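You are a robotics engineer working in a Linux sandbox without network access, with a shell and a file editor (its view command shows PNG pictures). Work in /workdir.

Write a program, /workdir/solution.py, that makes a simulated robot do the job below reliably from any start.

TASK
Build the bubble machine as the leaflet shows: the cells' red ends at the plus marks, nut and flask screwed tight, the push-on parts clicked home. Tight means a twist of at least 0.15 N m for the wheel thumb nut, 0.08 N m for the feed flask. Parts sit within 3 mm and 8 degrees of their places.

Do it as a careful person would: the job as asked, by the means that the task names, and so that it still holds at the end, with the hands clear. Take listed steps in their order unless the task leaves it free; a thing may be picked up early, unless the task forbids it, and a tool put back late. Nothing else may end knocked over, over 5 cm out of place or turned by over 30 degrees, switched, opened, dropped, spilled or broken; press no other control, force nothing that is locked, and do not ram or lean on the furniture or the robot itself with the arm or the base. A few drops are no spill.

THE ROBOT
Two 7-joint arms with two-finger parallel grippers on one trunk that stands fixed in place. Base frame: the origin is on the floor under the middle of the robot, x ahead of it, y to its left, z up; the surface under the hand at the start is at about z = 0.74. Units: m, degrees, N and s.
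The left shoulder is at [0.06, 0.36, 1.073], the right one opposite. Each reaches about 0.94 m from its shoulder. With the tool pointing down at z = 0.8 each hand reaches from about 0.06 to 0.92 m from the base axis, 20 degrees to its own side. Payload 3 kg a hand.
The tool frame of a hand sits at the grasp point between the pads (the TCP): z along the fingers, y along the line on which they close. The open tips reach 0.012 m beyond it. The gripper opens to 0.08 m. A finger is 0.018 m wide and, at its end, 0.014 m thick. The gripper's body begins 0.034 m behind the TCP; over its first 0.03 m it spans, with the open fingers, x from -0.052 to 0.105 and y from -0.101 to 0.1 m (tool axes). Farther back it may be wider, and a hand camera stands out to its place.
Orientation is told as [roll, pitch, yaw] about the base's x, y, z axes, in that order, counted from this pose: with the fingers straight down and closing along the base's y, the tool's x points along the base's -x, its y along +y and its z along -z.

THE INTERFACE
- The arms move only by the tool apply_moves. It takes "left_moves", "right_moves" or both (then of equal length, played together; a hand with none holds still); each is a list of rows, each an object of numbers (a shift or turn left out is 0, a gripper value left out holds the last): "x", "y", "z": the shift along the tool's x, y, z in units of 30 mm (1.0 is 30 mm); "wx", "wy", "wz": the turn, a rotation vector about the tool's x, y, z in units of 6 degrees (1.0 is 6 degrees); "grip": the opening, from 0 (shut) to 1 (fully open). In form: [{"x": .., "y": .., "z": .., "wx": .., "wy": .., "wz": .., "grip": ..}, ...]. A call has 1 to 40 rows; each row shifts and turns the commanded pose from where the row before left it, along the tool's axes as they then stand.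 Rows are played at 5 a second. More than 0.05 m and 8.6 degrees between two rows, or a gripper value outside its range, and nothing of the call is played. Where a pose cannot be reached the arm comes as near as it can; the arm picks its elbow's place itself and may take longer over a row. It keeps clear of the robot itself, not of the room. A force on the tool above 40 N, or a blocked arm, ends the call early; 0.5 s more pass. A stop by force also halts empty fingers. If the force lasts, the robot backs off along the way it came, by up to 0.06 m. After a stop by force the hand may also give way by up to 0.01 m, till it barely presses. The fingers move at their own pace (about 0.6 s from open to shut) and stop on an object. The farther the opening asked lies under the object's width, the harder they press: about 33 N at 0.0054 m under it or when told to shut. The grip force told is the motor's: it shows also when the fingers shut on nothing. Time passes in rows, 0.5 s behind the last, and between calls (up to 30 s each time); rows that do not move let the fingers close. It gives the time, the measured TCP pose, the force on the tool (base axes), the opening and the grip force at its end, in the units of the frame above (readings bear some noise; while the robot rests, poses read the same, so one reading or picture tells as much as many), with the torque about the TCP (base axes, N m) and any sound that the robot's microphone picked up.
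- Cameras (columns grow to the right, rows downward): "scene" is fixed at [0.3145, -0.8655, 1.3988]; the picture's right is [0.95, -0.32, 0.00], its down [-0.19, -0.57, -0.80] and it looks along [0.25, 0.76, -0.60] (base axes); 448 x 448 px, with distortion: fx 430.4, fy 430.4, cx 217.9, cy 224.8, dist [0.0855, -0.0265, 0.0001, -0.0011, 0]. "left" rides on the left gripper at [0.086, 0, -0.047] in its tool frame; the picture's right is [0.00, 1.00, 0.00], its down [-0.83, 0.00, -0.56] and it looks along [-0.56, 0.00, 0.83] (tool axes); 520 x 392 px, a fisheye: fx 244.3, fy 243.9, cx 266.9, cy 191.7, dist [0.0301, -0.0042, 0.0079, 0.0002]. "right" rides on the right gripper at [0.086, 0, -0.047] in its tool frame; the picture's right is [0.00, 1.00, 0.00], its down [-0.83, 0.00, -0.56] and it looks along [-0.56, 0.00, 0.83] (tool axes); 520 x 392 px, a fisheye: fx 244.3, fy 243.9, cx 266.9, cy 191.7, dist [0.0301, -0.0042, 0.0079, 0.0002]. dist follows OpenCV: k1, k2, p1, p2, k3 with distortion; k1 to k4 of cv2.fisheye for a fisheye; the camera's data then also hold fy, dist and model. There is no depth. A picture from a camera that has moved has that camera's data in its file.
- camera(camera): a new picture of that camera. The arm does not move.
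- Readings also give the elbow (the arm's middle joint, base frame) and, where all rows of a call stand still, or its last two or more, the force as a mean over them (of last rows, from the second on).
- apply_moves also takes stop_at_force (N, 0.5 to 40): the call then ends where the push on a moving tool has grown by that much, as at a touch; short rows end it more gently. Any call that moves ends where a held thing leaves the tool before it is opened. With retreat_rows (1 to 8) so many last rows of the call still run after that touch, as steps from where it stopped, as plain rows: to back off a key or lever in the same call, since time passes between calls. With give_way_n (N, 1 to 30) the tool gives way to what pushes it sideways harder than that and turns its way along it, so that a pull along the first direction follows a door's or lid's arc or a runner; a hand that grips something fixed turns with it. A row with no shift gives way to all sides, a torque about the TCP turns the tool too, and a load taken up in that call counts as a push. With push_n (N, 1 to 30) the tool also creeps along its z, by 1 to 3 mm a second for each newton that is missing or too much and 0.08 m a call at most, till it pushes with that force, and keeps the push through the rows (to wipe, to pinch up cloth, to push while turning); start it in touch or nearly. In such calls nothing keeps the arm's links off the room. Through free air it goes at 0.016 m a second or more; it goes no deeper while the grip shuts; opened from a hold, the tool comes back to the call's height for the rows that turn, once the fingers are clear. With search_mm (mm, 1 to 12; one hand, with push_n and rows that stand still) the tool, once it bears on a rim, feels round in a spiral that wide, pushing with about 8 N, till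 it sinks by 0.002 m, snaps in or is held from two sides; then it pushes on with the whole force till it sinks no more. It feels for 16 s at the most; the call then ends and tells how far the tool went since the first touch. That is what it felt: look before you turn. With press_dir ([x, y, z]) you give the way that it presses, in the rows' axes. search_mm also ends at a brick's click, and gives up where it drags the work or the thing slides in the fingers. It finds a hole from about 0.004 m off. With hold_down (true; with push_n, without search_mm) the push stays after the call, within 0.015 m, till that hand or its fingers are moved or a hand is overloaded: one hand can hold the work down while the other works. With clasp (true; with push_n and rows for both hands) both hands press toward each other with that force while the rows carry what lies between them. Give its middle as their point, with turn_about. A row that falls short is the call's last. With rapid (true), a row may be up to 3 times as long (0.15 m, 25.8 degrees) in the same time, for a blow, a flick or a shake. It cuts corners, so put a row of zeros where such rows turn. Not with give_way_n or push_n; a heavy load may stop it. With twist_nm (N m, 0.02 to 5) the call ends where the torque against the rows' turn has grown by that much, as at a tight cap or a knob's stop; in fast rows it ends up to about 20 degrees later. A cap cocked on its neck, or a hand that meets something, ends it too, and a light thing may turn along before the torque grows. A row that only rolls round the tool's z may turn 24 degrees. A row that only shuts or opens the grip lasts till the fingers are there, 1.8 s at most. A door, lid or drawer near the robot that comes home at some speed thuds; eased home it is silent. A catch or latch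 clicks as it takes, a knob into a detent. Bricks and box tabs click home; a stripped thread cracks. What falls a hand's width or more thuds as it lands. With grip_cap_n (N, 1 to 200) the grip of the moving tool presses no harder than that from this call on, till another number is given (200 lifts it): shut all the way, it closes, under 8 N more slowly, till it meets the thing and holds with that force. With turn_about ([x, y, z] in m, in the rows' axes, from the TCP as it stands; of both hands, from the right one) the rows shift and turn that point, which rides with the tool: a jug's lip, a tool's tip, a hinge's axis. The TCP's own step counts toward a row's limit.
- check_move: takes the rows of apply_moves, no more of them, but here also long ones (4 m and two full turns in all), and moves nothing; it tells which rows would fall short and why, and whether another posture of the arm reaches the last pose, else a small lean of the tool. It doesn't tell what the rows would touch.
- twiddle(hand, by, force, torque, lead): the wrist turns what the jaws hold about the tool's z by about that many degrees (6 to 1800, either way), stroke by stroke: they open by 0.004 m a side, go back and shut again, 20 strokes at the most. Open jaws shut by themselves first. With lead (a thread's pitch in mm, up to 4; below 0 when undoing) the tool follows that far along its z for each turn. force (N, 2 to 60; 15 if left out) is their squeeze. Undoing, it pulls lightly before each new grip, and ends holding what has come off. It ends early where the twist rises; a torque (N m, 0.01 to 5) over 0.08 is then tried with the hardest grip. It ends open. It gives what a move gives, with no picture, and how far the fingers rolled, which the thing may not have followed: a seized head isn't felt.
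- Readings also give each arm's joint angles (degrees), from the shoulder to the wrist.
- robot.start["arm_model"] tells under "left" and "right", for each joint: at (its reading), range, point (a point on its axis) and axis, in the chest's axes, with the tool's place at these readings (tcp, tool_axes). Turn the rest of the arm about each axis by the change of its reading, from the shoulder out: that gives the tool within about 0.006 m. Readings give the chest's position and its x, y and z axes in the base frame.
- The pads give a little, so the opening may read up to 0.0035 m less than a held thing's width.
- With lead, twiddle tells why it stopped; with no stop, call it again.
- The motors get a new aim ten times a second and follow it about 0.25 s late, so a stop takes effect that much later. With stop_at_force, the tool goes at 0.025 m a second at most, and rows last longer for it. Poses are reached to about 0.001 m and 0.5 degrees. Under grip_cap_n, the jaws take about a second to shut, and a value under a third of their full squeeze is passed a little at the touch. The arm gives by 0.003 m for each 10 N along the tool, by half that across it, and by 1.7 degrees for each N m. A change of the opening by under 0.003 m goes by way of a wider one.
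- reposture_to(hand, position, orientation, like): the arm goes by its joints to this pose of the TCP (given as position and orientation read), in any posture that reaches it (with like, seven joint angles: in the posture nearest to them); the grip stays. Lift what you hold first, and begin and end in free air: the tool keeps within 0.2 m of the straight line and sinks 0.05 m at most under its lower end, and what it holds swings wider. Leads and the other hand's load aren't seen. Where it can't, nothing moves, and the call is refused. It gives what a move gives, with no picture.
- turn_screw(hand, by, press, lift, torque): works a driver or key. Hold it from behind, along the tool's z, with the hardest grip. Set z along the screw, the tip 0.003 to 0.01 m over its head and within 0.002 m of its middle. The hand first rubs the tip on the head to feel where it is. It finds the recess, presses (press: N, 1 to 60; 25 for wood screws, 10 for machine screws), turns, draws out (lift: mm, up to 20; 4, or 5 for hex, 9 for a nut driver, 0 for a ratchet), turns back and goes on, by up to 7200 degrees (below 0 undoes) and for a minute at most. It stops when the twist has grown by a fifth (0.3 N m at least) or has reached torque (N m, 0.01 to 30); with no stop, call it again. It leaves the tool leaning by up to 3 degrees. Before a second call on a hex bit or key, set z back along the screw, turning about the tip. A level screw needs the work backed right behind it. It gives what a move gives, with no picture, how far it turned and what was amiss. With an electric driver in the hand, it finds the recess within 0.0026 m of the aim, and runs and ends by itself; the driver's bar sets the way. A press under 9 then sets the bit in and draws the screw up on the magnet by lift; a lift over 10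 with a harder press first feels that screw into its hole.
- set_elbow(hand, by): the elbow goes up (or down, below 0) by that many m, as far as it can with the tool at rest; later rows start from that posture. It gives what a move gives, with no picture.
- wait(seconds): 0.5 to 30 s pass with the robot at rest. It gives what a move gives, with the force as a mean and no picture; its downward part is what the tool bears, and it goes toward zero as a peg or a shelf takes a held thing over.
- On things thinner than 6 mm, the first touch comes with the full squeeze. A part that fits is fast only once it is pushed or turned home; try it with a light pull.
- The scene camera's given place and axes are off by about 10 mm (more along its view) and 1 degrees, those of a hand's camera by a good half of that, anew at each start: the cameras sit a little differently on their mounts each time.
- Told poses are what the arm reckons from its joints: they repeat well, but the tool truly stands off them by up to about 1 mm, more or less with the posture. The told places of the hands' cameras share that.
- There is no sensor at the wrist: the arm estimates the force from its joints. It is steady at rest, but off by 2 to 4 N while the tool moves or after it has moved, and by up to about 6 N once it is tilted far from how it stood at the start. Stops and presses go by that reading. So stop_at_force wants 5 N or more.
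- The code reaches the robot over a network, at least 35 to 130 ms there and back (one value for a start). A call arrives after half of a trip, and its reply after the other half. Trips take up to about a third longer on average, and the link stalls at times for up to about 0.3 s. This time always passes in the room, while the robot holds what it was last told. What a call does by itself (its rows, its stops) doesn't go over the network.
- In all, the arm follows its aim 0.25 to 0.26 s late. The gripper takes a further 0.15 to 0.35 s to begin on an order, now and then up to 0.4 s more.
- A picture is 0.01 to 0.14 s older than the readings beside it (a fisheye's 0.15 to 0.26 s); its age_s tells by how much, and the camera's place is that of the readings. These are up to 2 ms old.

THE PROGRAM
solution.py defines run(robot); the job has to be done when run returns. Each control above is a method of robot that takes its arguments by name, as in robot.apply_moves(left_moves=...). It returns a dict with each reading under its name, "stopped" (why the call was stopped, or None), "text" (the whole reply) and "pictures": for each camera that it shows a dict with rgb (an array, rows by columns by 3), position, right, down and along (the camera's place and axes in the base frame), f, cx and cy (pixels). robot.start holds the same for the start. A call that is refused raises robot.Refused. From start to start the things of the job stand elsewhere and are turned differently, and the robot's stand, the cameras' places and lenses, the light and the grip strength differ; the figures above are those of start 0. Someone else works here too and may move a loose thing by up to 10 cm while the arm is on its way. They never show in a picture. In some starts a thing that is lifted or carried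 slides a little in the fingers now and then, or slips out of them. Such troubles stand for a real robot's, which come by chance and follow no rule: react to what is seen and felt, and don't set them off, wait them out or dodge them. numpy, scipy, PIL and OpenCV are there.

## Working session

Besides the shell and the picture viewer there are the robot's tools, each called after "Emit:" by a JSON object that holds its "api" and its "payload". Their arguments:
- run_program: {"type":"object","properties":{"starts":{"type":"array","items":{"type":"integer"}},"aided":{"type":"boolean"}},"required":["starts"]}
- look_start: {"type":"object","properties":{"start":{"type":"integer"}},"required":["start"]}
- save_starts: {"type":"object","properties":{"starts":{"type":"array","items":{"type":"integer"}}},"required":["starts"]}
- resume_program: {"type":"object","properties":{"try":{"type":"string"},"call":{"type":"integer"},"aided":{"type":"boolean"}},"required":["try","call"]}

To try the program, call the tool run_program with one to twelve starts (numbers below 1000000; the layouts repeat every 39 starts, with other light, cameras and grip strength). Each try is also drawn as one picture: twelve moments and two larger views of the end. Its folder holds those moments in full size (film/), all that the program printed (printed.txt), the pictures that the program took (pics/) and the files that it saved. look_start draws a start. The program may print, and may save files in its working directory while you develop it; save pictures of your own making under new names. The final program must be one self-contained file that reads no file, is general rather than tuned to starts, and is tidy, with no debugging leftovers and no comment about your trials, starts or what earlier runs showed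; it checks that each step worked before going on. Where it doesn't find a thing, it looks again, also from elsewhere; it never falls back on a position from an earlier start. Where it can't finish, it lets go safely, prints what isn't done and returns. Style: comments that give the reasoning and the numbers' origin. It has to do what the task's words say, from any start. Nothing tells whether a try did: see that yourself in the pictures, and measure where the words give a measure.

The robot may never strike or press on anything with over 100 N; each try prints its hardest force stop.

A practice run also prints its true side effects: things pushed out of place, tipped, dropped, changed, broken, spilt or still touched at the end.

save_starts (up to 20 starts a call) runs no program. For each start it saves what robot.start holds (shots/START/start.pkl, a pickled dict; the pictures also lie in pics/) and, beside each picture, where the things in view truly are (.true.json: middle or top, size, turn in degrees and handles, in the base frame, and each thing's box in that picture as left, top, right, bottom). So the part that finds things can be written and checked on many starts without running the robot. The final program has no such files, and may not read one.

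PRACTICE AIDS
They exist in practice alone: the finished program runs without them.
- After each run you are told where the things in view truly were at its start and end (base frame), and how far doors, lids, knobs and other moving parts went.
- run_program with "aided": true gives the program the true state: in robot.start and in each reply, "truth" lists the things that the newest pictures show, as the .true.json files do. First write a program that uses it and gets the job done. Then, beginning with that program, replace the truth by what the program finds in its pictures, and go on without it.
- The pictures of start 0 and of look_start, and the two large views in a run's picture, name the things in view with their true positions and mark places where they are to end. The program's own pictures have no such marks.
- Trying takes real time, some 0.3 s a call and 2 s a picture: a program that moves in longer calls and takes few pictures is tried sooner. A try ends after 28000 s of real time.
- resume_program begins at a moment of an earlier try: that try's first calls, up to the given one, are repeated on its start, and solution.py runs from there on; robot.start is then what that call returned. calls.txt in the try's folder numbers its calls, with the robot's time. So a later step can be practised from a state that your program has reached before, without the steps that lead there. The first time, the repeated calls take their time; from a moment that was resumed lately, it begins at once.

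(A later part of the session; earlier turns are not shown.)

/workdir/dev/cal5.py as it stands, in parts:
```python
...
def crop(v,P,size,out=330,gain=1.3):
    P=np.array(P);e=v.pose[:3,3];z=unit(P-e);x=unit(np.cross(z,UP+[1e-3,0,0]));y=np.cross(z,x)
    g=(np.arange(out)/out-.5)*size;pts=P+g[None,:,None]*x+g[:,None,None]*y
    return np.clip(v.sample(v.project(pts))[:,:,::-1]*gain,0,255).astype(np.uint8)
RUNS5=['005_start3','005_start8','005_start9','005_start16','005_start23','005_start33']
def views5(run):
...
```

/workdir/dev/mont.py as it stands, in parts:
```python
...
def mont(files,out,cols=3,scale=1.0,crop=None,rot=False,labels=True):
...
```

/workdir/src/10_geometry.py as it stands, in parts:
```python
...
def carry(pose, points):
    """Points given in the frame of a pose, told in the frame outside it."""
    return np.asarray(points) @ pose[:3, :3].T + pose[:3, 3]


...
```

```bash
cd /workdir && cat src/47_find.py src/50_bench.py src/60_hand.py
```

```text
class Chart:
    """The table from above at some height over it, as several views show it together."""

    STEP = 5 * MM

    def __init__(self, views, height, hiding=(), middle=(0.6, 0.0), reach=0.75):
        self.patches = [Patch(view, np.array([*middle, TABLE_Z + height]), int(reach / self.STEP), self.STEP, hiding)
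                        for view in views]
        self.points = self.patches[0].points
        # A view counts by the number of its pixels that fall on a cell.
        self.weights = [(patch.seen & np.isinf(patch.depth)) / np.linalg.norm(self.points - patch.eye, axis=-1) ** 3
                        for patch in self.patches]
        self.layers = {}

    def layer(self, paint):
        if paint not in self.layers:
            total = sum(weight * likeness(patch.tones, paint) for patch, weight in zip(self.patches, self.weights))
            self.layers[paint] = (total / (sum(self.weights) + 1e-3)).astype(np.float32)
        return self.layers[paint]

    def spots(self, paint, radius, taken=()):
        """The places where a patch of paint of about that radius stands out from the table top, clearest first."""
        own, cells = self.layer(paint).copy(), radius / self.STEP
        for i, j in np.round((np.reshape(taken, (-1, 3)) - self.points[0, 0])[:, :2] / self.STEP).astype(int):
            own[max(i - 1, 0):max(i + 2, 0), max(j - 1, 0):max(j + 2, 0)] = 0
        merit = cv2.GaussianBlur(own, (0, 0), 0.4 * cells) - cv2.GaussianBlur(own, (0, 0), 1.2 * cells)
        merit *= cv2.GaussianBlur(self.layer("table"), (0, 0), 2 * cells) > 0.15
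        while merit.max() > 0.02:
            i, j = np.unravel_index(merit.argmax(), merit.shape)
            yield self.points[i, j]
            cv2.circle(merit, (int(j), int(i)), int(cells + 1), 0, -1)


def best_views(views, point, count, hiding=()):
    """The nearest views that show a point unhidden."""
    def shows(view):
        depth = cast_scene([view.gripper, *hiding], view.eye, unit(point - view.eye)[None])[0][0]
        return view.shows(view.project(point), 12) and depth > np.linalg.norm(point - view.eye) - 15 * MM

    return [view for view in sorted(views, key=lambda v: np.linalg.norm(v.eye - point)) if shows(view)][:count]


def find_leaflet(views, base):
    """The leaflet's pose, from its foot: a line as long as the sheet, with table before it and paper behind it.

    Only a line up to 0.42 m behind the base counts: farther off the sheet is in nobody's way, and the table ends there.
    """
    chart = Chart(views, 0, middle=base[:2, 3], reach=0.55)
    size, length = len(chart.points), int(0.435 / chart.STEP)
    out = chart.points[..., :2] - base[:2, 3]
    near = (out[..., 0] > 0.08) & (np.linalg.norm(out, axis=-1) < 0.42)
    found = []
    for yaw in range(-40, 41, 2):
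        warp = cv2.getRotationMatrix2D((size // 2, size // 2), -yaw, 1)
        paper, table = (cv2.warpAffine(chart.layer(paint), warp, (size, size)) for paint in ("white", "table"))
        foot = np.roll(paper, -1, axis=0) * np.roll(table, 1, axis=0)
        merit = near * (2 * cv2.blur(foot, (length, 1)) - 1.5 * cv2.blur(foot, (length * 3 // 2, 1)))
        cell = np.unravel_index(merit.argmax(), merit.shape)
        at = chart.points[size // 2, size // 2] + turn("z", yaw) @ [*(np.array(cell) - size // 2), 0] * chart.STEP
        found.append((merit[cell], upright(*at, yaw - 90)))
    merit, pose = max(found, key=lambda entry: entry[0])
    return pose if merit > 0.2 else None


def find_plate(views):
    """The rough pose of the base's plate, which leaves open which end is which."""
    shape, found = SHAPES["plate"], []
    for spot in itertools.islice(Chart(views, DECK * MM).spots("purple", 0.11), 2):
        near = best_views(views, spot, 2)
        if near:
            pose = match(near, shape, [upright(*spot[:2], TABLE_Z, yaw) for yaw in range(0, 180, 6)], 0.05)[1]
            found.append(match(near, shape, [pose @ upright(0, 0, 0, yaw) for yaw in range(-4, 5)], 0.015))
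    score, pose = max(found, key=lambda entry: entry[0], default=(0, None))
    return pose if score > 0.5 else None


def right_way_round(views, pose, others=()):
    """Of the two ways that the base may stand on its plate's outline, the one whose post and sockets are seen."""
    def seen(candidate):
        edges = [Edges(view, SHAPES["base"], candidate, others) for view in views]
        for edge in edges:
            edge.search(candidate, 2)
        return agreement(edges, candidate, plain=True)

    return max((pose, pose @ upright(0, 0, 0, 180)), key=seen)


def calibrate(views, shape, pose, reaches):
    """Finds how a camera truly sits on its hand from views of the base. Returns the base's pose and the agreement.

    The told mount may be off by 15 mm and a degree, which makes views from several sides disagree about the base.
    """
    lens = views[0].lens
    stiffness = 1 / np.array([0.02, 0.02, 0.0003, 0.2, 0.01, 0.01, 0.01, 0.015, 0.015, 0.015])

    def moved(step):
        return pose @ nudge(np.r_[step[:3], 0, 0, step[3]])

    def misses(step):
        return np.concatenate([edge.misses(moved(step), edge.view.pose @ nudge(step[4:])) for edge in edges])

    for turn_number, reach in enumerate(reaches):
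        if turn_number % 3 == 0:
            edges = [Edges(view, shape, pose) for view in views]
        for edge in edges:
            edge.search(pose, reach)
        offset = np.r_[0, 0, pose[2, 3] - TABLE_Z, 0, twist_of(lens.error)]
        # The views' own places are off by a quarter of a mm, so their many edges count as a tenth as many.
        step = robust_step(*slopes(misses, 10), 0.1 * np.concatenate([edge.trust for edge in edges]), reach,
                           stiffness, offset)
        pose, lens.error = moved(step), lens.error @ nudge(step[4:])
    return pose, agreement(edges, pose)
# ---------------------------------------------------------------- what lies on the table

# In the order in which they are looked for: plain white, grey and black things are told apart by what is left over.
KIT = ["hub", "cover", "rack", "stand", "duct", "dish", "nut", "gearbox", "wick", "flask", "fan", *["wand"] * 6,
       "cell", "cell", "arm", "knob", "motor"]
FIXTURES = ("rack", "stand")        # parts may lie on them; they stay where they are
SURE = 0.55                 # the least merit of a find: true ones reach 0.7 to 0.9, look-alikes about 0.4


class Thing:
    def __init__(self, kind):
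        self.kind, self.shape = kind, SHAPES[kind]
        self.pose = None        # in the room; None while it is held or not found
        self.seat = None        # on the base, once it is mounted

    @property
    def middle(self):
        return carry(self.pose, self.shape.middle)


class Bench:
    """The things on the table and where they were last seen."""

    def __init__(self):
        self.base, self.leaflet = Thing("base"), Thing("leaflet")
        self.parts = [Thing(kind) for kind in KIT]
        self.bare = np.zeros((0, 3))        # points that were seen to be table top

    def things(self, without=()):
        return [t for t in (self.base, self.leaflet, *self.parts) if t.pose is not None and t not in without]

    def bodies(self, without=()):
        return [(thing.shape, thing.pose) for thing in self.things(without)]

    def cloud(self, without=()):
        return np.concatenate([np.zeros((0, 3)), *(carry(pose, shape.skin) for shape, pose in self.bodies(without))])

    def move_base(self, pose):
        self.base.pose = pose
        for part in self.parts:
            if part.seat is not None:
                part.pose = pose @ part.seat

    def measure(self, thing, views, poses, span):
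        """The best (merit, pose) for a loose thing near some poses; the merit joins its outline and its edges."""
        others = self.bodies([thing])
        score, pose = match(views, thing.shape, poses, span, others)
        if score < 0.25:
            return 0.0, pose
        pose, agreed = fit(views, thing.shape, pose, FLAT, others)
        if len(views) > 1 and (lean_of(pose) > 1 or thing.kind == "flask"):
            # It may lie on the rack, lean on its edge or stand in the stand, which takes two views to tell.
            pose, agreed = fit(views, thing.shape, pose, ALL_SIX, others, (5, 3, 2, 2, 2), doubt=(0.01, 0.2))
        return math.sqrt(score * agreed), pose

    def search(self, things, views, any_way=False):
        """Looks all over the views for things whose place isn't known, one after the other."""
        charts = {}
        for thing in things:
            kind = KINDS[thing.kind]
            height = 20 * MM if thing.shape.high[2] > 24.5 * MM and thing.kind != "cell" else 5 * MM
            if height not in charts:
                charts[height] = Chart(views, height, [(t.shape, t.pose) for t in (self.base, self.leaflet)
                                                       if t.pose is not None])
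            taken = self.cloud([t for t in self.things() if t not in self.parts or t.kind in FIXTURES])
            best, radius = (SURE, None), thing.shape.radius
            spots = charts[height].spots(kind.paint, min(radius, 0.06 if height < 10 * MM else 0.02), taken)
            for spot, ways in itertools.product(itertools.islice(spots, 4), (kind.rests[:1], kind.rests[1:])):
                near = best_views(views, spot, 3, self.bodies())
                if near and ways and (any_way or ways[0] == kind.rests[0]):
                    found = self.measure(thing, near, resting_poses(thing.kind, ways, *spot[:2]), 0.012 + 0.3 * radius)
                    if found[0] > best[0] and not self.overlaps(thing, found[1]):
                        best = found
                if best[0] > 0.75:
                    break
            thing.merit, thing.pose = best

    def overlaps(self, thing, pose):
        """Whether a find shares its room with a part that is already known, and so is that part over again."""
        points = carry(pose, thing.shape.skin)
        cloud = self.cloud([t for t in self.things() if t is thing or t not in self.parts or t.kind in FIXTURES])
        return len(cloud) > 0 and np.mean(KDTree(cloud).query(points)[0] < 4 * MM) > 0.3
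# ---------------------------------------------------------------- hands

SHOULDERS = {"left": np.array([0.06, 0.36, 1.073]), "right": np.array([0.06, -0.36, 1.073])}
SIDES = {"left": 1.0, "right": -1.0}
FULL_OPENING = 0.08
ROW_SHIFT, ROW_TURN = 0.03, 6.0         # the units of a row
BRISK, STEADY, GENTLE = 0.045, 0.02, 0.006      # metres a row; the limit is 0.05


def tool_pose(at, yaw, pitch=0.0):
    """The tool at a point, turned by yaw; a pitch above 0 raises the camera's side."""
    return frame(at, turn("z", yaw) @ turn("y", pitch) @ HAND_DOWN)


def split_turn(axes):
    """A tool's axes as a yaw and the rotation vector of the tilt that follows it."""
    x, y, z, w = Rotation.from_matrix(axes @ HAND_DOWN).as_quat()
    yaw = math.degrees(2 * math.atan2(z, w))
    return yaw, Rotation.from_matrix(turn("z", -yaw) @ axes @ HAND_DOWN).as_rotvec()


class Hand:
    """One arm with its gripper and camera."""

    def __init__(self, robot, side, readings):
        self.robot, self.side, self.readings = robot, side, readings
        self.lens = Lens(robot.start["pictures"][side])
        self.aim = self.pose            # rows count from the pose last commanded, not from the one reached

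    def read(self, name):
        return np.array(self.readings[f"{self.side}_{name}"], float)

    @property
    def pose(self):
        axes = Rotation.from_euler("xyz", self.read("orientation"), degrees=True).as_matrix()
        return frame(self.read("position"), axes @ HAND_DOWN)

    @property
    def opening(self):
        return float(self.read("gripper_width"))

    def wrist_turn(self, pose):
        """The yaw of a pose, counted from the middle of what the last joint allows there.

        That joint turns from -209 to 119 degrees, so its middle lies 45 degrees off the line from the shoulder.
        """
        return wrap(split_turn(pose[:3, :3])[0] - self._easy_yaw(pose))

    def _easy_yaw(self, pose):
        out = pose[:3, 3] - SHOULDERS[self.side]
        return math.degrees(math.atan2(out[1], out[0])) - 45 * SIDES[self.side]

    def path(self, start, goal, pace, spin=8.0, ease=True):
        """Poses from start to goal, a row apart; the yaw goes the way round that the wrist allows."""
        ends = np.array([[*pose[:3, 3], self._easy_yaw(pose) + self.wrist_turn(pose), *split_turn(pose[:3, :3])[1]]
                         for pose in (start, goal)])
        change = ends[1] - ends[0]
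        if gap(start, goal)[1] < 12:
            change[3] = wrap(change[3])
        angle = abs(change[3]) + math.degrees(np.linalg.norm(change[4:]))
        count = max(1, math.ceil(max(np.linalg.norm(change[:3]) / pace, angle / spin)))
        steps = np.ones(count) if count < 3 or not ease else np.r_[0.5, np.ones(count - 1), 0.6, 0.25]
        values = ends[0] + np.cumsum(steps / steps.sum())[:, None] * change
        return [frame(v[:3], turn("z", v[3]) @ Rotation.from_rotvec(v[4:]).as_matrix() @ HAND_DOWN) for v in values]

    @staticmethod
    def rows(start, poses):
        steps = [twist_of(inverse(a) @ b) for a, b in zip([start, *poses], poses)]
        scale = np.repeat([ROW_SHIFT, math.radians(ROW_TURN)], 3)
        return [dict(zip(("x", "y", "z", "wx", "wy", "wz"), map(float, step / scale))) for step in steps]

    def call(self, name, **arguments):
        reply = getattr(self.robot, name)(**arguments)
        self.readings.update(reply)
        return reply

    def play(self, poses, opening=None, **options):
        """Plays poses as rows, 40 to a call, and returns the last reply."""
        for first in range(0, len(poses), 40):
            batch = poses[first:first + 40]
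            rows = self.rows(self.aim, batch)
            if opening is not None:
                rows[0]["grip"] = float(np.clip(opening / FULL_OPENING, 0, 1))
            reply = self.call("apply_moves", **{self.side + "_moves": rows}, **options)
            self.aim = batch[-1]
            off, turned = gap(self.aim, self.pose)
            if reply["stopped"] or off > 3 * MM or turned > 1.5:
                self.aim = self.pose
                break
        return reply

    def move(self, *goals, pace=BRISK, opening=None, **options):
        poses = []
        for start, goal in zip([self.aim, *goals], goals):
            poses += self.path(start, goal, pace)
        return self.play(poses, opening, **options)

    def look(self):
        """A picture from where the hand stands. It may be 0.26 s old, so the hand first rests."""
        self.call("wait", seconds=0.5)
        return View(self.robot.camera(camera=self.side)["pictures"][self.side], self.lens, self.pose, self.opening)
```

```bash
cd /workdir && for f in lib.py meas.py logs.py cal5.py a8.py a9.py rec.py build.py x_probe.py cam.py mont.py; do echo "#### $f"; cat dev/$f; done; ls runs runs/005_start3 runs/005_start3/pics | head -80
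```

```text
#### lib.py
import os;os.environ.setdefault("OMP_NUM_THREADS","1");os.environ.setdefault("OPENBLAS_NUM_THREADS","1")
import glob,os,json,pickle,sys
def loadsrc(upto='99'):
    g={}
    for f in sorted(glob.glob('/workdir/src/*.py')):
        if os.path.basename(f)[:2]<=upto: exec(compile(open(f).read(),f,'exec'),g)
    return g
#### meas.py
from lib import *
globals().update(loadsrc('99'))
import cam as C
def pic(f):
    d=json.load(open(f[:-4]+'.json'));d['rgb']=cv2.imread(f)[:,:,::-1].copy();return d
def fingermask(v,px):
    return (px[:,1]>250)&((px[:,0]<215)|(px[:,0]>335))|(px[:,1]>345)
def fitdims(views,build,dims,free,pose,posefree=(0,1,5),lens=False,jitter=0,reaches=(8,5,3,2,1.5,1.5),others=(),verbose=True,prior=3.0,mask=None):
    dims=dict(dims);lenses=list({id(v.lens):v.lens for v in views}.values()) if lens else []
    for v in views:
        if not hasattr(v,'told0'): v.told0=v.told.copy();v.jit=np.zeros(6)
    for reach in reaches:
        sh=build(dims);E=[Edges(v,sh,pose,others) for v in views]
        for e in E:
            e.search(pose,reach)
            if mask: e.trust*=~mask(e.view,e.pixels)
        r=np.concatenate([e.misses(pose) for e in E]);tr=np.concatenate([e.trust for e in E]);J=[];pw=[];pr=[]
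        eps=1e-6
        for k in free:
            d=dict(dims);d[k]+=1e-4;s2=build(d);col=[]
            for e in E:
                p0=e.points;P=s2.edges(carry(inverse(pose),e.view.pose[:3,3]))[0]
                e.points=P[e.index];col.append(e.misses(pose));e.points=p0
            c=(np.concatenate(col)-r)/1e-4;c[abs(c)>50]=0
            J.append(c);pw.append(1/prior);pr.append(0)
        for i in posefree:
            st=np.zeros(6);st[i]=eps;J.append((np.concatenate([e.misses(pose@nudge(st)) for e in E])-r)/eps);pw.append(1);pr.append(0)
        for L in lenses:
            for i in range(6):
                st=np.zeros(6);st[i]=eps
                J.append((np.concatenate([e.misses(pose,e.view.pose@nudge(st) if e.view.lens is L else None) for e in E])-r)/eps);pw.append(1/(.006 if i<3 else .015));pr.append(twist_of(L.error)[i])
        if jitter:
            for v in views:
                for i in range(6):
                    st=np.zeros(6);st[i]=eps
                    J.append((np.concatenate([e.misses(pose,v.pose@nudge(st) if e.view is v else None) for e in E])-r)/eps);pw.append(jitter/(.0004 if i<3 else .001));pr.append(v.jit[i])
        J=np.array(J).T;pw=np.array(pw);pr=np.array(pr);x=np.zeros(J.shape[1])
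        for it in range(8):
            rr=r+J@x;sc=max(0.4,reach/3*(1 if it<3 else .6));w=tr/(1+(rr/sc)**2)**2/(1.0**2)
            H=J.T@(J*w[:,None])+np.diag(pw**2);x=-np.linalg.solve(H,J.T@(w*r)+pw**2*pr)
        sd=np.sqrt(np.diag(np.linalg.inv(H)));i=0
        for k in free: dims[k]+=x[i];i+=1
        st=np.zeros(6);st[list(posefree)]=x[i:i+len(posefree)];i+=len(posefree);pose=pose@nudge(st)
        for L in lenses: L.error=L.error@nudge(x[i:i+6]);i+=6
        if jitter:
            for v in views: v.jit=v.jit+x[i:i+6];v.told=v.told0@nudge(v.jit);i+=6
    if verbose:
        print('rms',np.sqrt((tr*np.minimum(rr**2,1)).sum()/tr.sum()).round(2),'n',tr.sum().round(),'/',len(tr),'pose',pose[:3,3].round(4),round(yaw_of(pose),2),round(lean_of(pose),2))
        print('  ',', '.join(f'{k}={dims[k]:.2f}({sd[i]:.2f})' for i,k in enumerate(free)))
        for L in lenses: t=twist_of(L.error);print('   lens',(t[:3]*1e3).round(2),np.degrees(t[3:]).round(2))
    return dims,pose,E
def draw(E,pose,out,scale=4,cols=3,size=None,gain=1.3,at=None,raw=False):
    ims=[]
    for e in E:
        if not len(e.points): continue
        px=e.view.project(carry(pose,e.points));c=(px.min(0)+px.max(0))/2 if at is None else e.view.project(carry(pose,np.array(at)*MM))
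        w=size or (np.ptp(px,axis=0).max()+16);k=scale*150/w
        M=np.array([[-k,0,k*c[0]+75*scale],[0,-k,k*c[1]+75*scale]])
        im=cv2.warpAffine(np.clip(e.view.rgb[:,:,::-1]*gain,0,255).astype(np.uint8),M,(int(150*scale),int(150*scale)),flags=cv2.INTER_CUBIC)
        if raw: ims.append(im.copy())
        for p,t in zip(px@M[:,:2].T+M[:,2],e.trust): cv2.circle(im,(int(p[0]*8),int(p[1]*8)),9,(0,255,255) if t>.1 else (0,0,255),-1,cv2.LINE_AA,3)
        ims.append(im)
    from mont import mont
    if out: mont(ims,out,cols)
    return ims
cv2.setNumThreads(1)
#### logs.py
from meas import *
np.set_printoptions(suppress=True,linewidth=200)
def readlog(run):
    out=[];f=open(f'/workdir/runs/{run}/log.pkl','rb')
    while True:
        try: out.append(pickle.load(f))
        except EOFError: break
    return out
def toolpose(r,h):
    return frame(r[h+'_position'],Rotation.from_euler('xyz',r[h+'_orientation'],degrees=True).as_matrix()@HAND_DOWN)
def pictures(run,h):
    lg=readlog(run);fs=sorted(glob.glob(f'/workdir/runs/{run}/pics/*_{h}.png'));rs=[]
    for n,k,r in lg:
        if h+'_position' in r: last=r
        if r.get('pictures') and h in r['pictures']: rs.append(last)
    assert len(fs)==len(rs),(len(fs),len(rs))
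    return [(pic(f),r) for f,r in zip(fs,rs)]
#### cal5.py
from logs import *
from mont import mont
def crop(v,P,size,out=330,gain=1.3):
    P=np.array(P);e=v.pose[:3,3];z=unit(P-e);x=unit(np.cross(z,UP+[1e-3,0,0]));y=np.cross(z,x)
    g=(np.arange(out)/out-.5)*size;pts=P+g[None,:,None]*x+g[:,None,None]*y
    return np.clip(v.sample(v.project(pts))[:,:,::-1]*gain,0,255).astype(np.uint8)
RUNS5=['005_start3','005_start8','005_start9','005_start16','005_start23','005_start33']
def views5(run):
    f=f'cache_{run}.pkl';c=pickle.load(open(f,'rb')) if os.path.exists(f) else None
    lg=readlog(run);t=[t for t in lg[0][2]['truth'] if t['name']=='machine base'][0];out={};poses={}
    for h in ('right','left'):
        P=pictures(run,h)[1:];L=Lens(P[0][0]);V=[View(p,L,toolpose(r,h),r[h+'_gripper_width']) for p,r in P];out[h]=V
        if c: L.error=c[h];continue
        d,pose,E=fitdims(V,lambda d:SHAPES['base'],{},[],upright(*t['centre'][:2],.74,t['yaw']),lens=True,reaches=(15,10,6,4,3,2.5),verbose=False)
        d,poses[h],E=fitdims(V,lambda d:SHAPES['base'],{},[],pose,posefree=(0,1,2,5),lens=True,reaches=(2,2,2),jitter=1)
    if not c:
        c={h:out[h][0].lens.error for h in out};c['base']=poses['right'];pickle.dump(c,open(f,'wb'))
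    return out['right']+out['left'],c['base']
NAME={'battery cell':'cell','wheel gearbox':'gearbox','drip dish':'dish','foam wick':'wick','bubble wand':'wand','wheel hub':'hub','battery cover':'cover','speed knob':'knob','fan motor':'motor','machine base':'base'}
def truepose(t):
    k=NAME[t['name']];p=upright(*t['centre'][:2],.74,t['yaw'])
    if k=='wand': p=p@frame((-.0265,0,0))
    if k=='cell': p=upright(*t['centre'],t['yaw'])@frame(axes=turn('y',90))@frame((0,0,-.025))
    return k,p
if __name__=='__main__':
    for r in RUNS5: views5(r)
#### a8.py
from cal5 import *
import time
if 'b' in sys.argv[1]:
  for run in RUNS5:
    V,B=views5(run)
    for vs in (V[:10],V[10:]):
      ref=twist_of(vs[0].lens.error);out=[]
      for sub in ((0,1,2,3,4,5,6,7),(1,2,3,5,6),(1,3,5)):
        t0=time.time();vs[0].lens.error=np.eye(4);W=[vs[i] for i in sub];p=find_plate([vs[7]])
        p,a=calibrate(W,SHAPES['plate'],p,(16,12,8,5,3,2));e1=twist_of(vs[0].lens.error)-ref;p=right_way_round(W,p);p,a=calibrate(W,SHAPES['base'],p,(2,2,2));e=twist_of(vs[0].lens.error)-ref
        out.append(f'{round(wrap(yaw_of(p)-yaw_of(B)),1)} {a:.2f} {(e1[:3]*1e3).round(1)} {(e[:3]*1e3).round(1)} {np.degrees(np.linalg.norm(e[3:])):.2f} {time.time()-t0:.0f}s')
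      print(' | '.join(out))
if 's' in sys.argv[1]:
  for run in RUNS5:
    V,B=views5(run);t0=time.time();W=Bench();W.base.pose=B;W.leaflet.pose=find_leaflet(V,B)
    W.search(W.parts,V);W.search([p for p in W.parts if p.pose is None],V,True);T=[truepose(t) for t in C.truth(int(run.split('start')[1]))];o=[]
    for p in W.parts:
        e=[np.linalg.norm(carry(q,p.shape.middle)-p.middle)*1e3 for k,q in T if k==p.kind and p.pose is not None]
        o.append(f"{p.kind} {p.merit:.2f}"+(f"({min(e):.1f})" if e else '' if p.pose is not None else '(NONE)'))
    print(run,'%.0fs'%(time.time()-t0),', '.join(o))
#### a9.py
from a6 import *
allp=pickle.load(open('parts5.pkl','rb'));ims=[];im2=[]
for run in RUNS5:
    V,B=views5(run);p=[p for k,p in allp[run] if k=='motor'][0];sh=SHAPES['motor'];vs=best_views(V,carry(p,sh.middle),3)
    sc,q=match(vs,sh,[p],.015);q2,ag=fit(vs,sh,q);print(run,round(sc,2),round(ag,2),((q[:3,3]-p[:3,3])*1e3).round(1),((q2[:3,3]-p[:3,3])*1e3).round(1),[v.sample(v.project(carry(q2,np.array([[.006,0,.025],[-.006,0,.025],[0,.006,.025],[0,-.006,.025]]))),v.tones).mean(0).round(2) for v in vs])
for run in RUNS5[:3]:
    V,B=views5(run)
    for v in (V[9],V[4],V[15]):
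        # straight-on view in the tool frame
        g=np.stack(np.meshgrid(np.linspace(-.06,.06,560),np.linspace(.022,-.03,243)),-1);P=np.stack([np.full(g.shape[:2],.009),g[...,0],g[...,1]],-1)
        im=np.clip(v.sample(v.project(carry(v.tool,P)))[:,:,::-1]*1.6,0,255).astype(np.uint8).copy()
        for y in (-v.opening/2,v.opening/2): x=int((y+.06)/.12*560);im[::4,x]=(0,0,255)
        for z in (0,.012): im[int((.022-z)/.052*243),::4]=(0,255,255)
        ims.append(im)
mont(ims,'../v/a.png',3)
#### rec.py
import pickle as _pk
class Recorder:
    """development only: logs every call and reply"""
    def __init__(s,robot):
        s._r=robot;s.Refused=robot.Refused;s.start=robot.start;s._f=open('log.pkl','wb');s._put('start',{},robot.start)
    def _put(s,name,kw,r):
        r=dict(r)
        if r.get('pictures'): r['pictures']={c:{k:v for k,v in p.items() if k!='rgb'} for c,p in r['pictures'].items()}
        _pk.dump((name,kw,r),s._f);s._f.flush()
    def __getattr__(s,name):
        def call(**kw):
            r=getattr(s._r,name)(**kw);s._put(name,kw,r);return r
        return call
#### build.py
"""usage: build.py [upto] [extra files...]  -> solution.py"""
import sys,glob,os
upto=sys.argv[1] if len(sys.argv)>1 else '99'
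parts=[open(f).read().strip('\n') for f in sorted(glob.glob('/workdir/src/*.py')) if os.path.basename(f)[:2]<=upto]
parts+=[open('/workdir/dev/'+f).read().strip('\n') for f in sys.argv[2:]]
open('/workdir/solution.py','w').write('\n\n\n'.join(parts)+'\n')
#### x_probe.py
def extra(r): return [l for l in r['text'].split('\n') if not l.startswith(('left_','right_','clock','chest')) and 'joints allow' not in l]
def run(robot):
    robot=Recorder(robot);rd=dict(robot.start)
    L,R=Hand(robot,'left',rd),Hand(robot,'right',rd)
    t=[t for t in robot.start['truth'] if t['name']=='machine base'][0];B=upright(*t['centre'][:2],.74,t['yaw'])
    # check_move format
    for goals in ([tool_pose((.8,-.3,.76),0),tool_pose((.95,.2,.76),0)],[tool_pose((.5,-.3,.8),-150)],[tool_pose((.5,-.3,.8),20)]):
        ps=[]
        for a,b in zip([R.aim,*goals],goals): ps+=R.path(a,b,.3,60,False)
        r=robot.check_move(right_moves=R.rows(R.aim,ps));print({k:v for k,v in r.items() if k not in('truth',)})
    # the left camera looks at the right hand
    L.move(tool_pose((.45,.12,1.0),-90,-45))
    for yaw,pitch in ((0,0),(90,0),(180,0),(45,0),(90,60)):
        R.move(tool_pose((.45,-.13,1.0),yaw,pitch));L.look()
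    R.move(tool_pose((.45,-.13,1.0),0,0))
    L.move(tool_pose((.45,.5,1.05),0))
    peg=carry(B,np.array([.1159,.025,.105]))
    for x,y in [(-65,0),(-55,0),(-45,0),(-38,0),(-32,0),(-26,0),(26,0),(34,0),(45,0),(60,0),(72,0),(86,0),(98,0),(108,0),(118,0),(86,18),(86,25),(86,32),(50,10),(50,16),(50,24),(-26,60),(-34,60),(26,60),(34,60),(0,95),(0,107),(-45,25),(-45,-25)]:
        yaw=-0
        T=tool_pose(peg,yaw);T=T@frame((-x*MM,-y*MM,0))
        R.move(raised(T,.02)) if abs(R.aim[2,3]-T[2,3]-.02)>.03 and R.aim[2,3]>T[2,3] else R.move(frame((*R.aim[:2,3],T[2,3]+.02),R.aim[:3,:3]),raised(T,.02))
        R.move(raised(T,-.01))
        r=R.move(raised(T,-.066),pace=.005,stop_at_force=6)
        print(x,y,'depth %.1f'%((T[2,3]-R.pose[2,3])*1e3),R.read('force'),bool(r['stopped']))
    print(r['stopped'],extra(r))
    R.move(raised(R.aim,.15))
#### cam.py
import numpy as np,cv2,json,pickle
class Cam:
    def __init__(s,d):
        s.p=np.array(d['position'],float);s.R=np.array([d['right'],d['down'],d['along']],float).T
        u,_,vt=np.linalg.svd(s.R);s.R=u@vt
        s.K=np.array([[d['f'],0,d['cx']],[0,d.get('fy',d['f']),d['cy']],[0,0,1.]]);s.D=np.array(d['dist'],float);s.fish=d['model']=='fisheye'
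        s.rgb=d.get('rgb')
    def proj(s,P):
        P=np.asarray(P,float);sh=P.shape[:-1];q=(P.reshape(-1,3)-s.p)@s.R
        if s.fish:
            r=np.hypot(q[:,0],q[:,1])+1e-12;t=np.arctan2(r,q[:,2]);t2=t*t;k=s.D
            td=t*(1+t2*(k[0]+t2*(k[1]+t2*(k[2]+t2*k[3]))))
            uv=np.stack([s.K[0,0]*td*q[:,0]/r+s.K[0,2],s.K[1,1]*td*q[:,1]/r+s.K[1,2]],1)
        else:
            uv=cv2.projectPoints(q,np.zeros(3),np.zeros(3),s.K,s.D)[0][:,0]
        return uv.reshape(sh+(2,))
    def ray(s,uv):
        uv=np.asarray(uv,float);sh=uv.shape[:-1];uv=uv.reshape(-1,2)
        if s.fish:
            x=(uv[:,0]-s.K[0,2])/s.K[0,0];y=(uv[:,1]-s.K[1,2])/s.K[1,1];td=np.hypot(x,y)+1e-12;t=td.copy();k=s.D
            for _ in range(12):
                t2=t*t;t=td/(1+t2*(k[0]+t2*(k[1]+t2*(k[2]+t2*k[3]))))
            d=np.stack([np.sin(t)*x/td,np.sin(t)*y/td,np.cos(t)],1)
        else:
            n=cv2.undistortPoints(uv[:,None],s.K,s.D)[:,0];d=np.c_[n,np.ones(len(n))];d/=np.linalg.norm(d,axis=1)[:,None]
        return (d@s.R.T).reshape(sh+(3,))
    def onz(s,uv,z):
        d=s.ray(uv);return s.p+d*((z-s.p[2])/d[...,2:3])
def load(png):
    d=json.load(open(png[:-4]+'.json'));d['rgb']=cv2.imread(png)[:,:,::-1].copy();return Cam(d)
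def tri(obs):
    A=np.zeros((3,3));b=np.zeros(3)
    for c,uv in obs:
        d=c.ray(uv);M=np.eye(3)-np.outer(d,d);A+=M;b+=M@c.p
    return np.linalg.solve(A,b)
def truth(s):
    T={}
    for c in ['scene','left','right']:
        for t in json.load(open(f'/workdir/shots/{s}/pics/000_{c}.true.json'))['things']:
            T[(t['name'],tuple(t['centre']))]=t
    return list(T.values())
def ortho(c,x0,x1,y0,y1,z,res):
    # picture with base x up and base y to the left
    xs=np.arange(x1,x0,-res);ys=np.arange(y1,y0,-res)
    X,Y=np.meshgrid(xs,ys,indexing='ij');uv=c.proj(np.stack([X,Y,np.full_like(X,z)],-1)).astype(np.float32)
    return cv2.remap(c.rgb,uv[...,0],uv[...,1],cv2.INTER_CUBIC)
#### mont.py
import sys,cv2,numpy as np
def mont(files,out,cols=3,scale=1.0,crop=None,rot=False,labels=True):
    ims=[]
    for f in files:
        im=cv2.imread(f) if isinstance(f,str) else f
        if crop: im=im[crop[1]:crop[3],crop[0]:crop[2]]
        if rot: im=im[::-1,::-1].copy()
        im=cv2.resize(im,None,fx=scale,fy=scale,interpolation=cv2.INTER_CUBIC)
        if labels and isinstance(f,str): cv2.putText(im,'/'.join(f.split('/')[-3:]),(3,12),0,0.4,(0,255,255),1)
        ims.append(im)
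    h=max(i.shape[0] for i in ims);w=max(i.shape[1] for i in ims)
    rows=(len(ims)+cols-1)//cols
    M=np.zeros((rows*h,cols*w,3),np.uint8)
    for k,i in enumerate(ims):
        M[k//cols*h:k//cols*h+i.shape[0],k%cols*w:k%cols*w+i.shape[1]]=i
    cv2.imwrite(out,M)
if __name__=='__main__':
    mont(sys.argv[4:],sys.argv[1],int(sys.argv[2]),float(sys.argv[3]))
runs:
003_start0
004_start0
005_start16
005_start23
005_start3
005_start33
005_start8
005_start9
006_start9

runs/005_start3:
calls.txt
film
film.png
log.pkl
pics
printed.txt
solution.py

runs/005_start3/pics:
000_left.json
000_left.png
000_right.json
000_right.png
000_scene.json
000_scene.png
005_right.json
005_right.png
008_right.json
008_right.png
012_right.json
012_right.png
016_right.json
016_right.png
019_right.json
019_right.png
023_right.json
023_right.png
027_right.json
027_right.png
030_right.json
030_right.png
034_right.json
034_right.png
037_right.json
037_right.png
060_left.json
060_left.png
063_left.json
063_left.png
067_left.json
067_left.png
071_left.json
071_left.png
074_left.json
074_left.png
078_left.json
078_left.png
082_left.json
082_left.png
085_left.json
085_left.png
089_left.json
089_left.png
092_left.json
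092_left.png
```

```bash
cd /workdir && ls v; cd dev && python mont.py ../v/a.png 3 1.0 ../runs/005_start3/pics/00[058]_right.png ../runs/005_start3/pics/0{12,19,34}_right.png; cat ../shots/0/pics/000_left.true.json | head -60
```

```text
a.png
b.png
c.png
{"time_s": 0.0, "things": [{"name": "machine base", "centre": [0.575, -0.117, 0.792], "size": [0.267, 0.14, 0.105], "yaw": -85.0, "tilt": 0, "foot_top_z": [0.74, 0.845], "box": [2, 15, 157, 141]}, {"name": "battery cell", "centre": [0.436, 0.187, 0.747], "size": [0.05, 0.014, 0.014], "yaw": 26.0, "tilt": 0, "foot_top_z": [0.74, 0.754], "box": [220, -49, 249, -15]}, {"name": "battery cell", "centre": [0.553, 0.108, 0.747], "size": [0.05, 0.014, 0.014], "yaw": -161.0, "tilt": 0, "foot_top_z": [0.74, 0.754], "box": [171, 32, 199, 67]}, {"name": "wheel gearbox", "centre": [0.537, 0.185, 0.785], "size": [0.036, 0.024, 0.091], "yaw": -177.0, "tilt": 0, "foot_top_z": [0.74, 0.831], "box": [220, 20, 246, 48]}, {"name": "drip dish", "centre": [0.642, 0.246, 0.753], "size": [0.052, 0.052, 0.026], "yaw": -91.0, "tilt": 0, "foot_top_z": [0.74, 0.766], "box": [261, 84, 296, 121]}, {"name": "foam wick", "centre": [0.821, 0.065, 0.766], "size": [0.026, 0.026, 0.052], "yaw": -65.0, "tilt": 0, "foot_top_z": [0.74, 0.792], "box": [170, 189, 190, 216]}, {"name": "bubble wand", "centre": [0.422, -0.35, 0.747], "size": [0.067, 0.034, 0.014], "yaw": -68.0, "tilt": 0, "foot_top_z": [0.74, 0.754]}, {"name": "bubble wand", "centre": [0.475, -0.473, 0.747], "size": [0.067, 0.034, 0.014], "yaw": -172.0, "tilt": 0, "foot_top_z": [0.74, 0.754]}, {"name": "bubble wand", "centre": [0.749, -0.34, 0.747], "size": [0.067, 0.034, 0.014], "yaw": 137.0, "tilt": 0, "foot_top_z": [0.74, 0.754], "box": [29, 159, 41, 184]}, {"name": "bubble wand", "centre":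 [0.443, -0.246, 0.747], "size": [0.067, 0.034, 0.014], "yaw": -57.0, "tilt": 0, "foot_top_z": [0.74, 0.754], "box": [6, 11, 33, 54]}, {"name": "bubble wand", "centre": [0.587, -0.423, 0.747], "size": [0.067, 0.034, 0.014], "yaw": -108.0, "tilt": 0, "foot_top_z": [0.74, 0.754], "box": [-16, 100, 6, 125]}, {"name": "bubble wand", "centre": [0.51, -0.389, 0.747], "size": [0.067, 0.034, 0.014], "yaw": 126.0, "tilt": 0, "foot_top_z": [0.74, 0.754], "box": [-14, 63, 2, 95]}, {"name": "wheel hub", "centre": [0.652, -0.313, 0.749], "size": [0.082, 0.082, 0.018], "yaw": -92.0, "tilt": 0, "foot_top_z": [0.74, 0.758], "box": [12, 117, 41, 153]}, {"name": "battery cover", "centre": [0.43, -0.089, 0.75], "size": [0.13, 0.032, 0.02], "yaw": 109.0, "tilt": 0, "foot_top_z": [0.74, 0.76], "box": [34, -39, 116, 39]}, {"name": "speed knob", "centre": [0.566, -0.311, 0.749], "size": [0.022, 0.022, 0.018], "yaw": -50.0, "tilt": 0, "foot_top_z": [0.74, 0.758], "box": [6, 90, 20, 106]}, {"name": "fan motor", "centre": [0.788, 0.166, 0.759], "size": [0.024, 0.024, 0.038], "yaw": -120.0, "tilt": 0, "foot_top_z": [0.74, 0.778], "box": [224, 174, 239, 192]}]}
```

View /workdir/v/a.png

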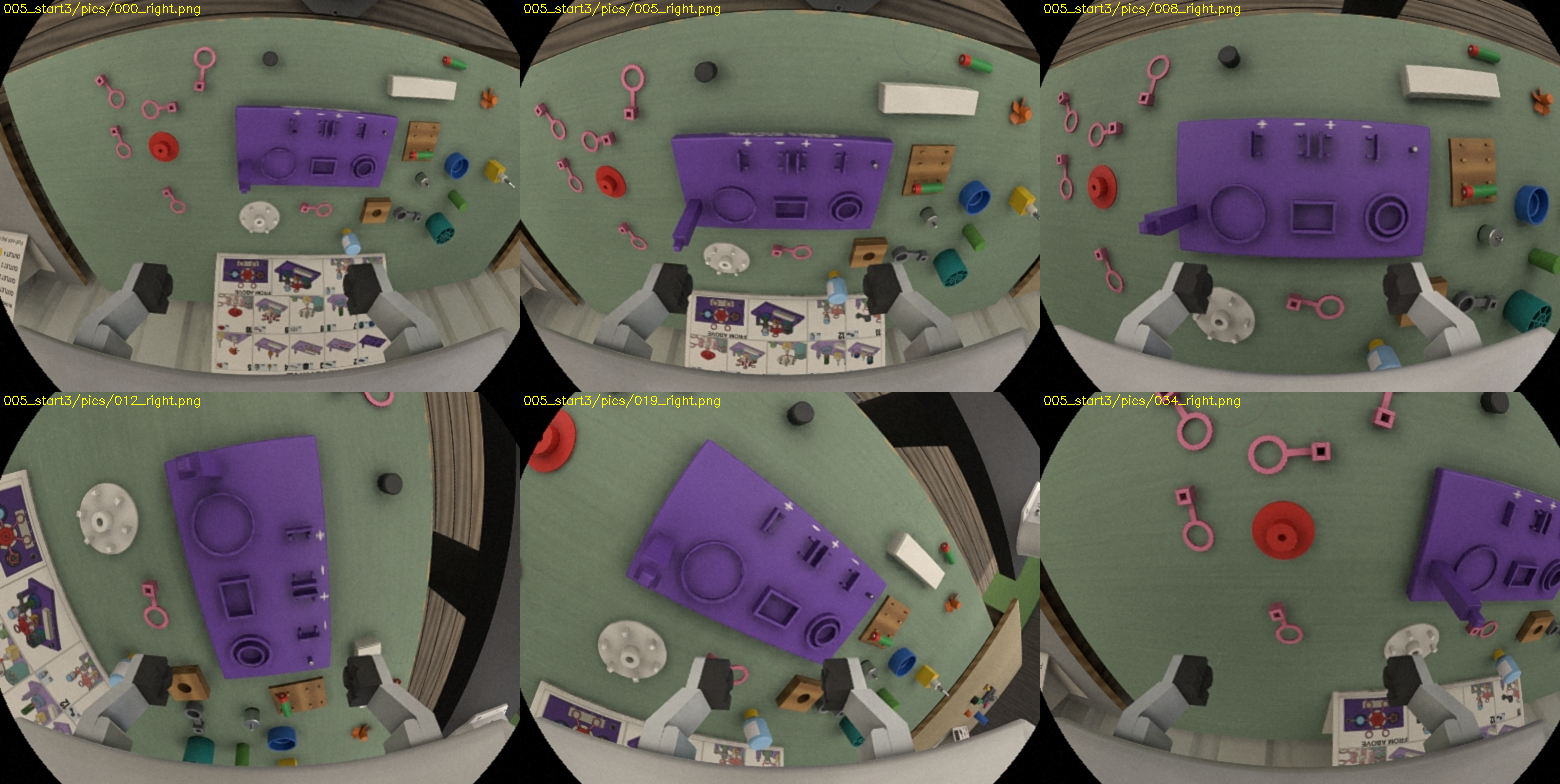

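```bash
cd /workdir/dev && cat > f1.py <<'EOF'
from cal5 import *
ims=[]
for run in RUNS5[:3]:
    V,B=views5(run)
    for v in (V[9],V[15]):
        for s in (-1,1):
            ims.append(crop(v,carry(v.tool,np.array([.005,s*.046,0])),.045,390,2.0))
mont(ims,'../v/a.png',4)
EOF
python f1.py
```

```text
(no output)
```

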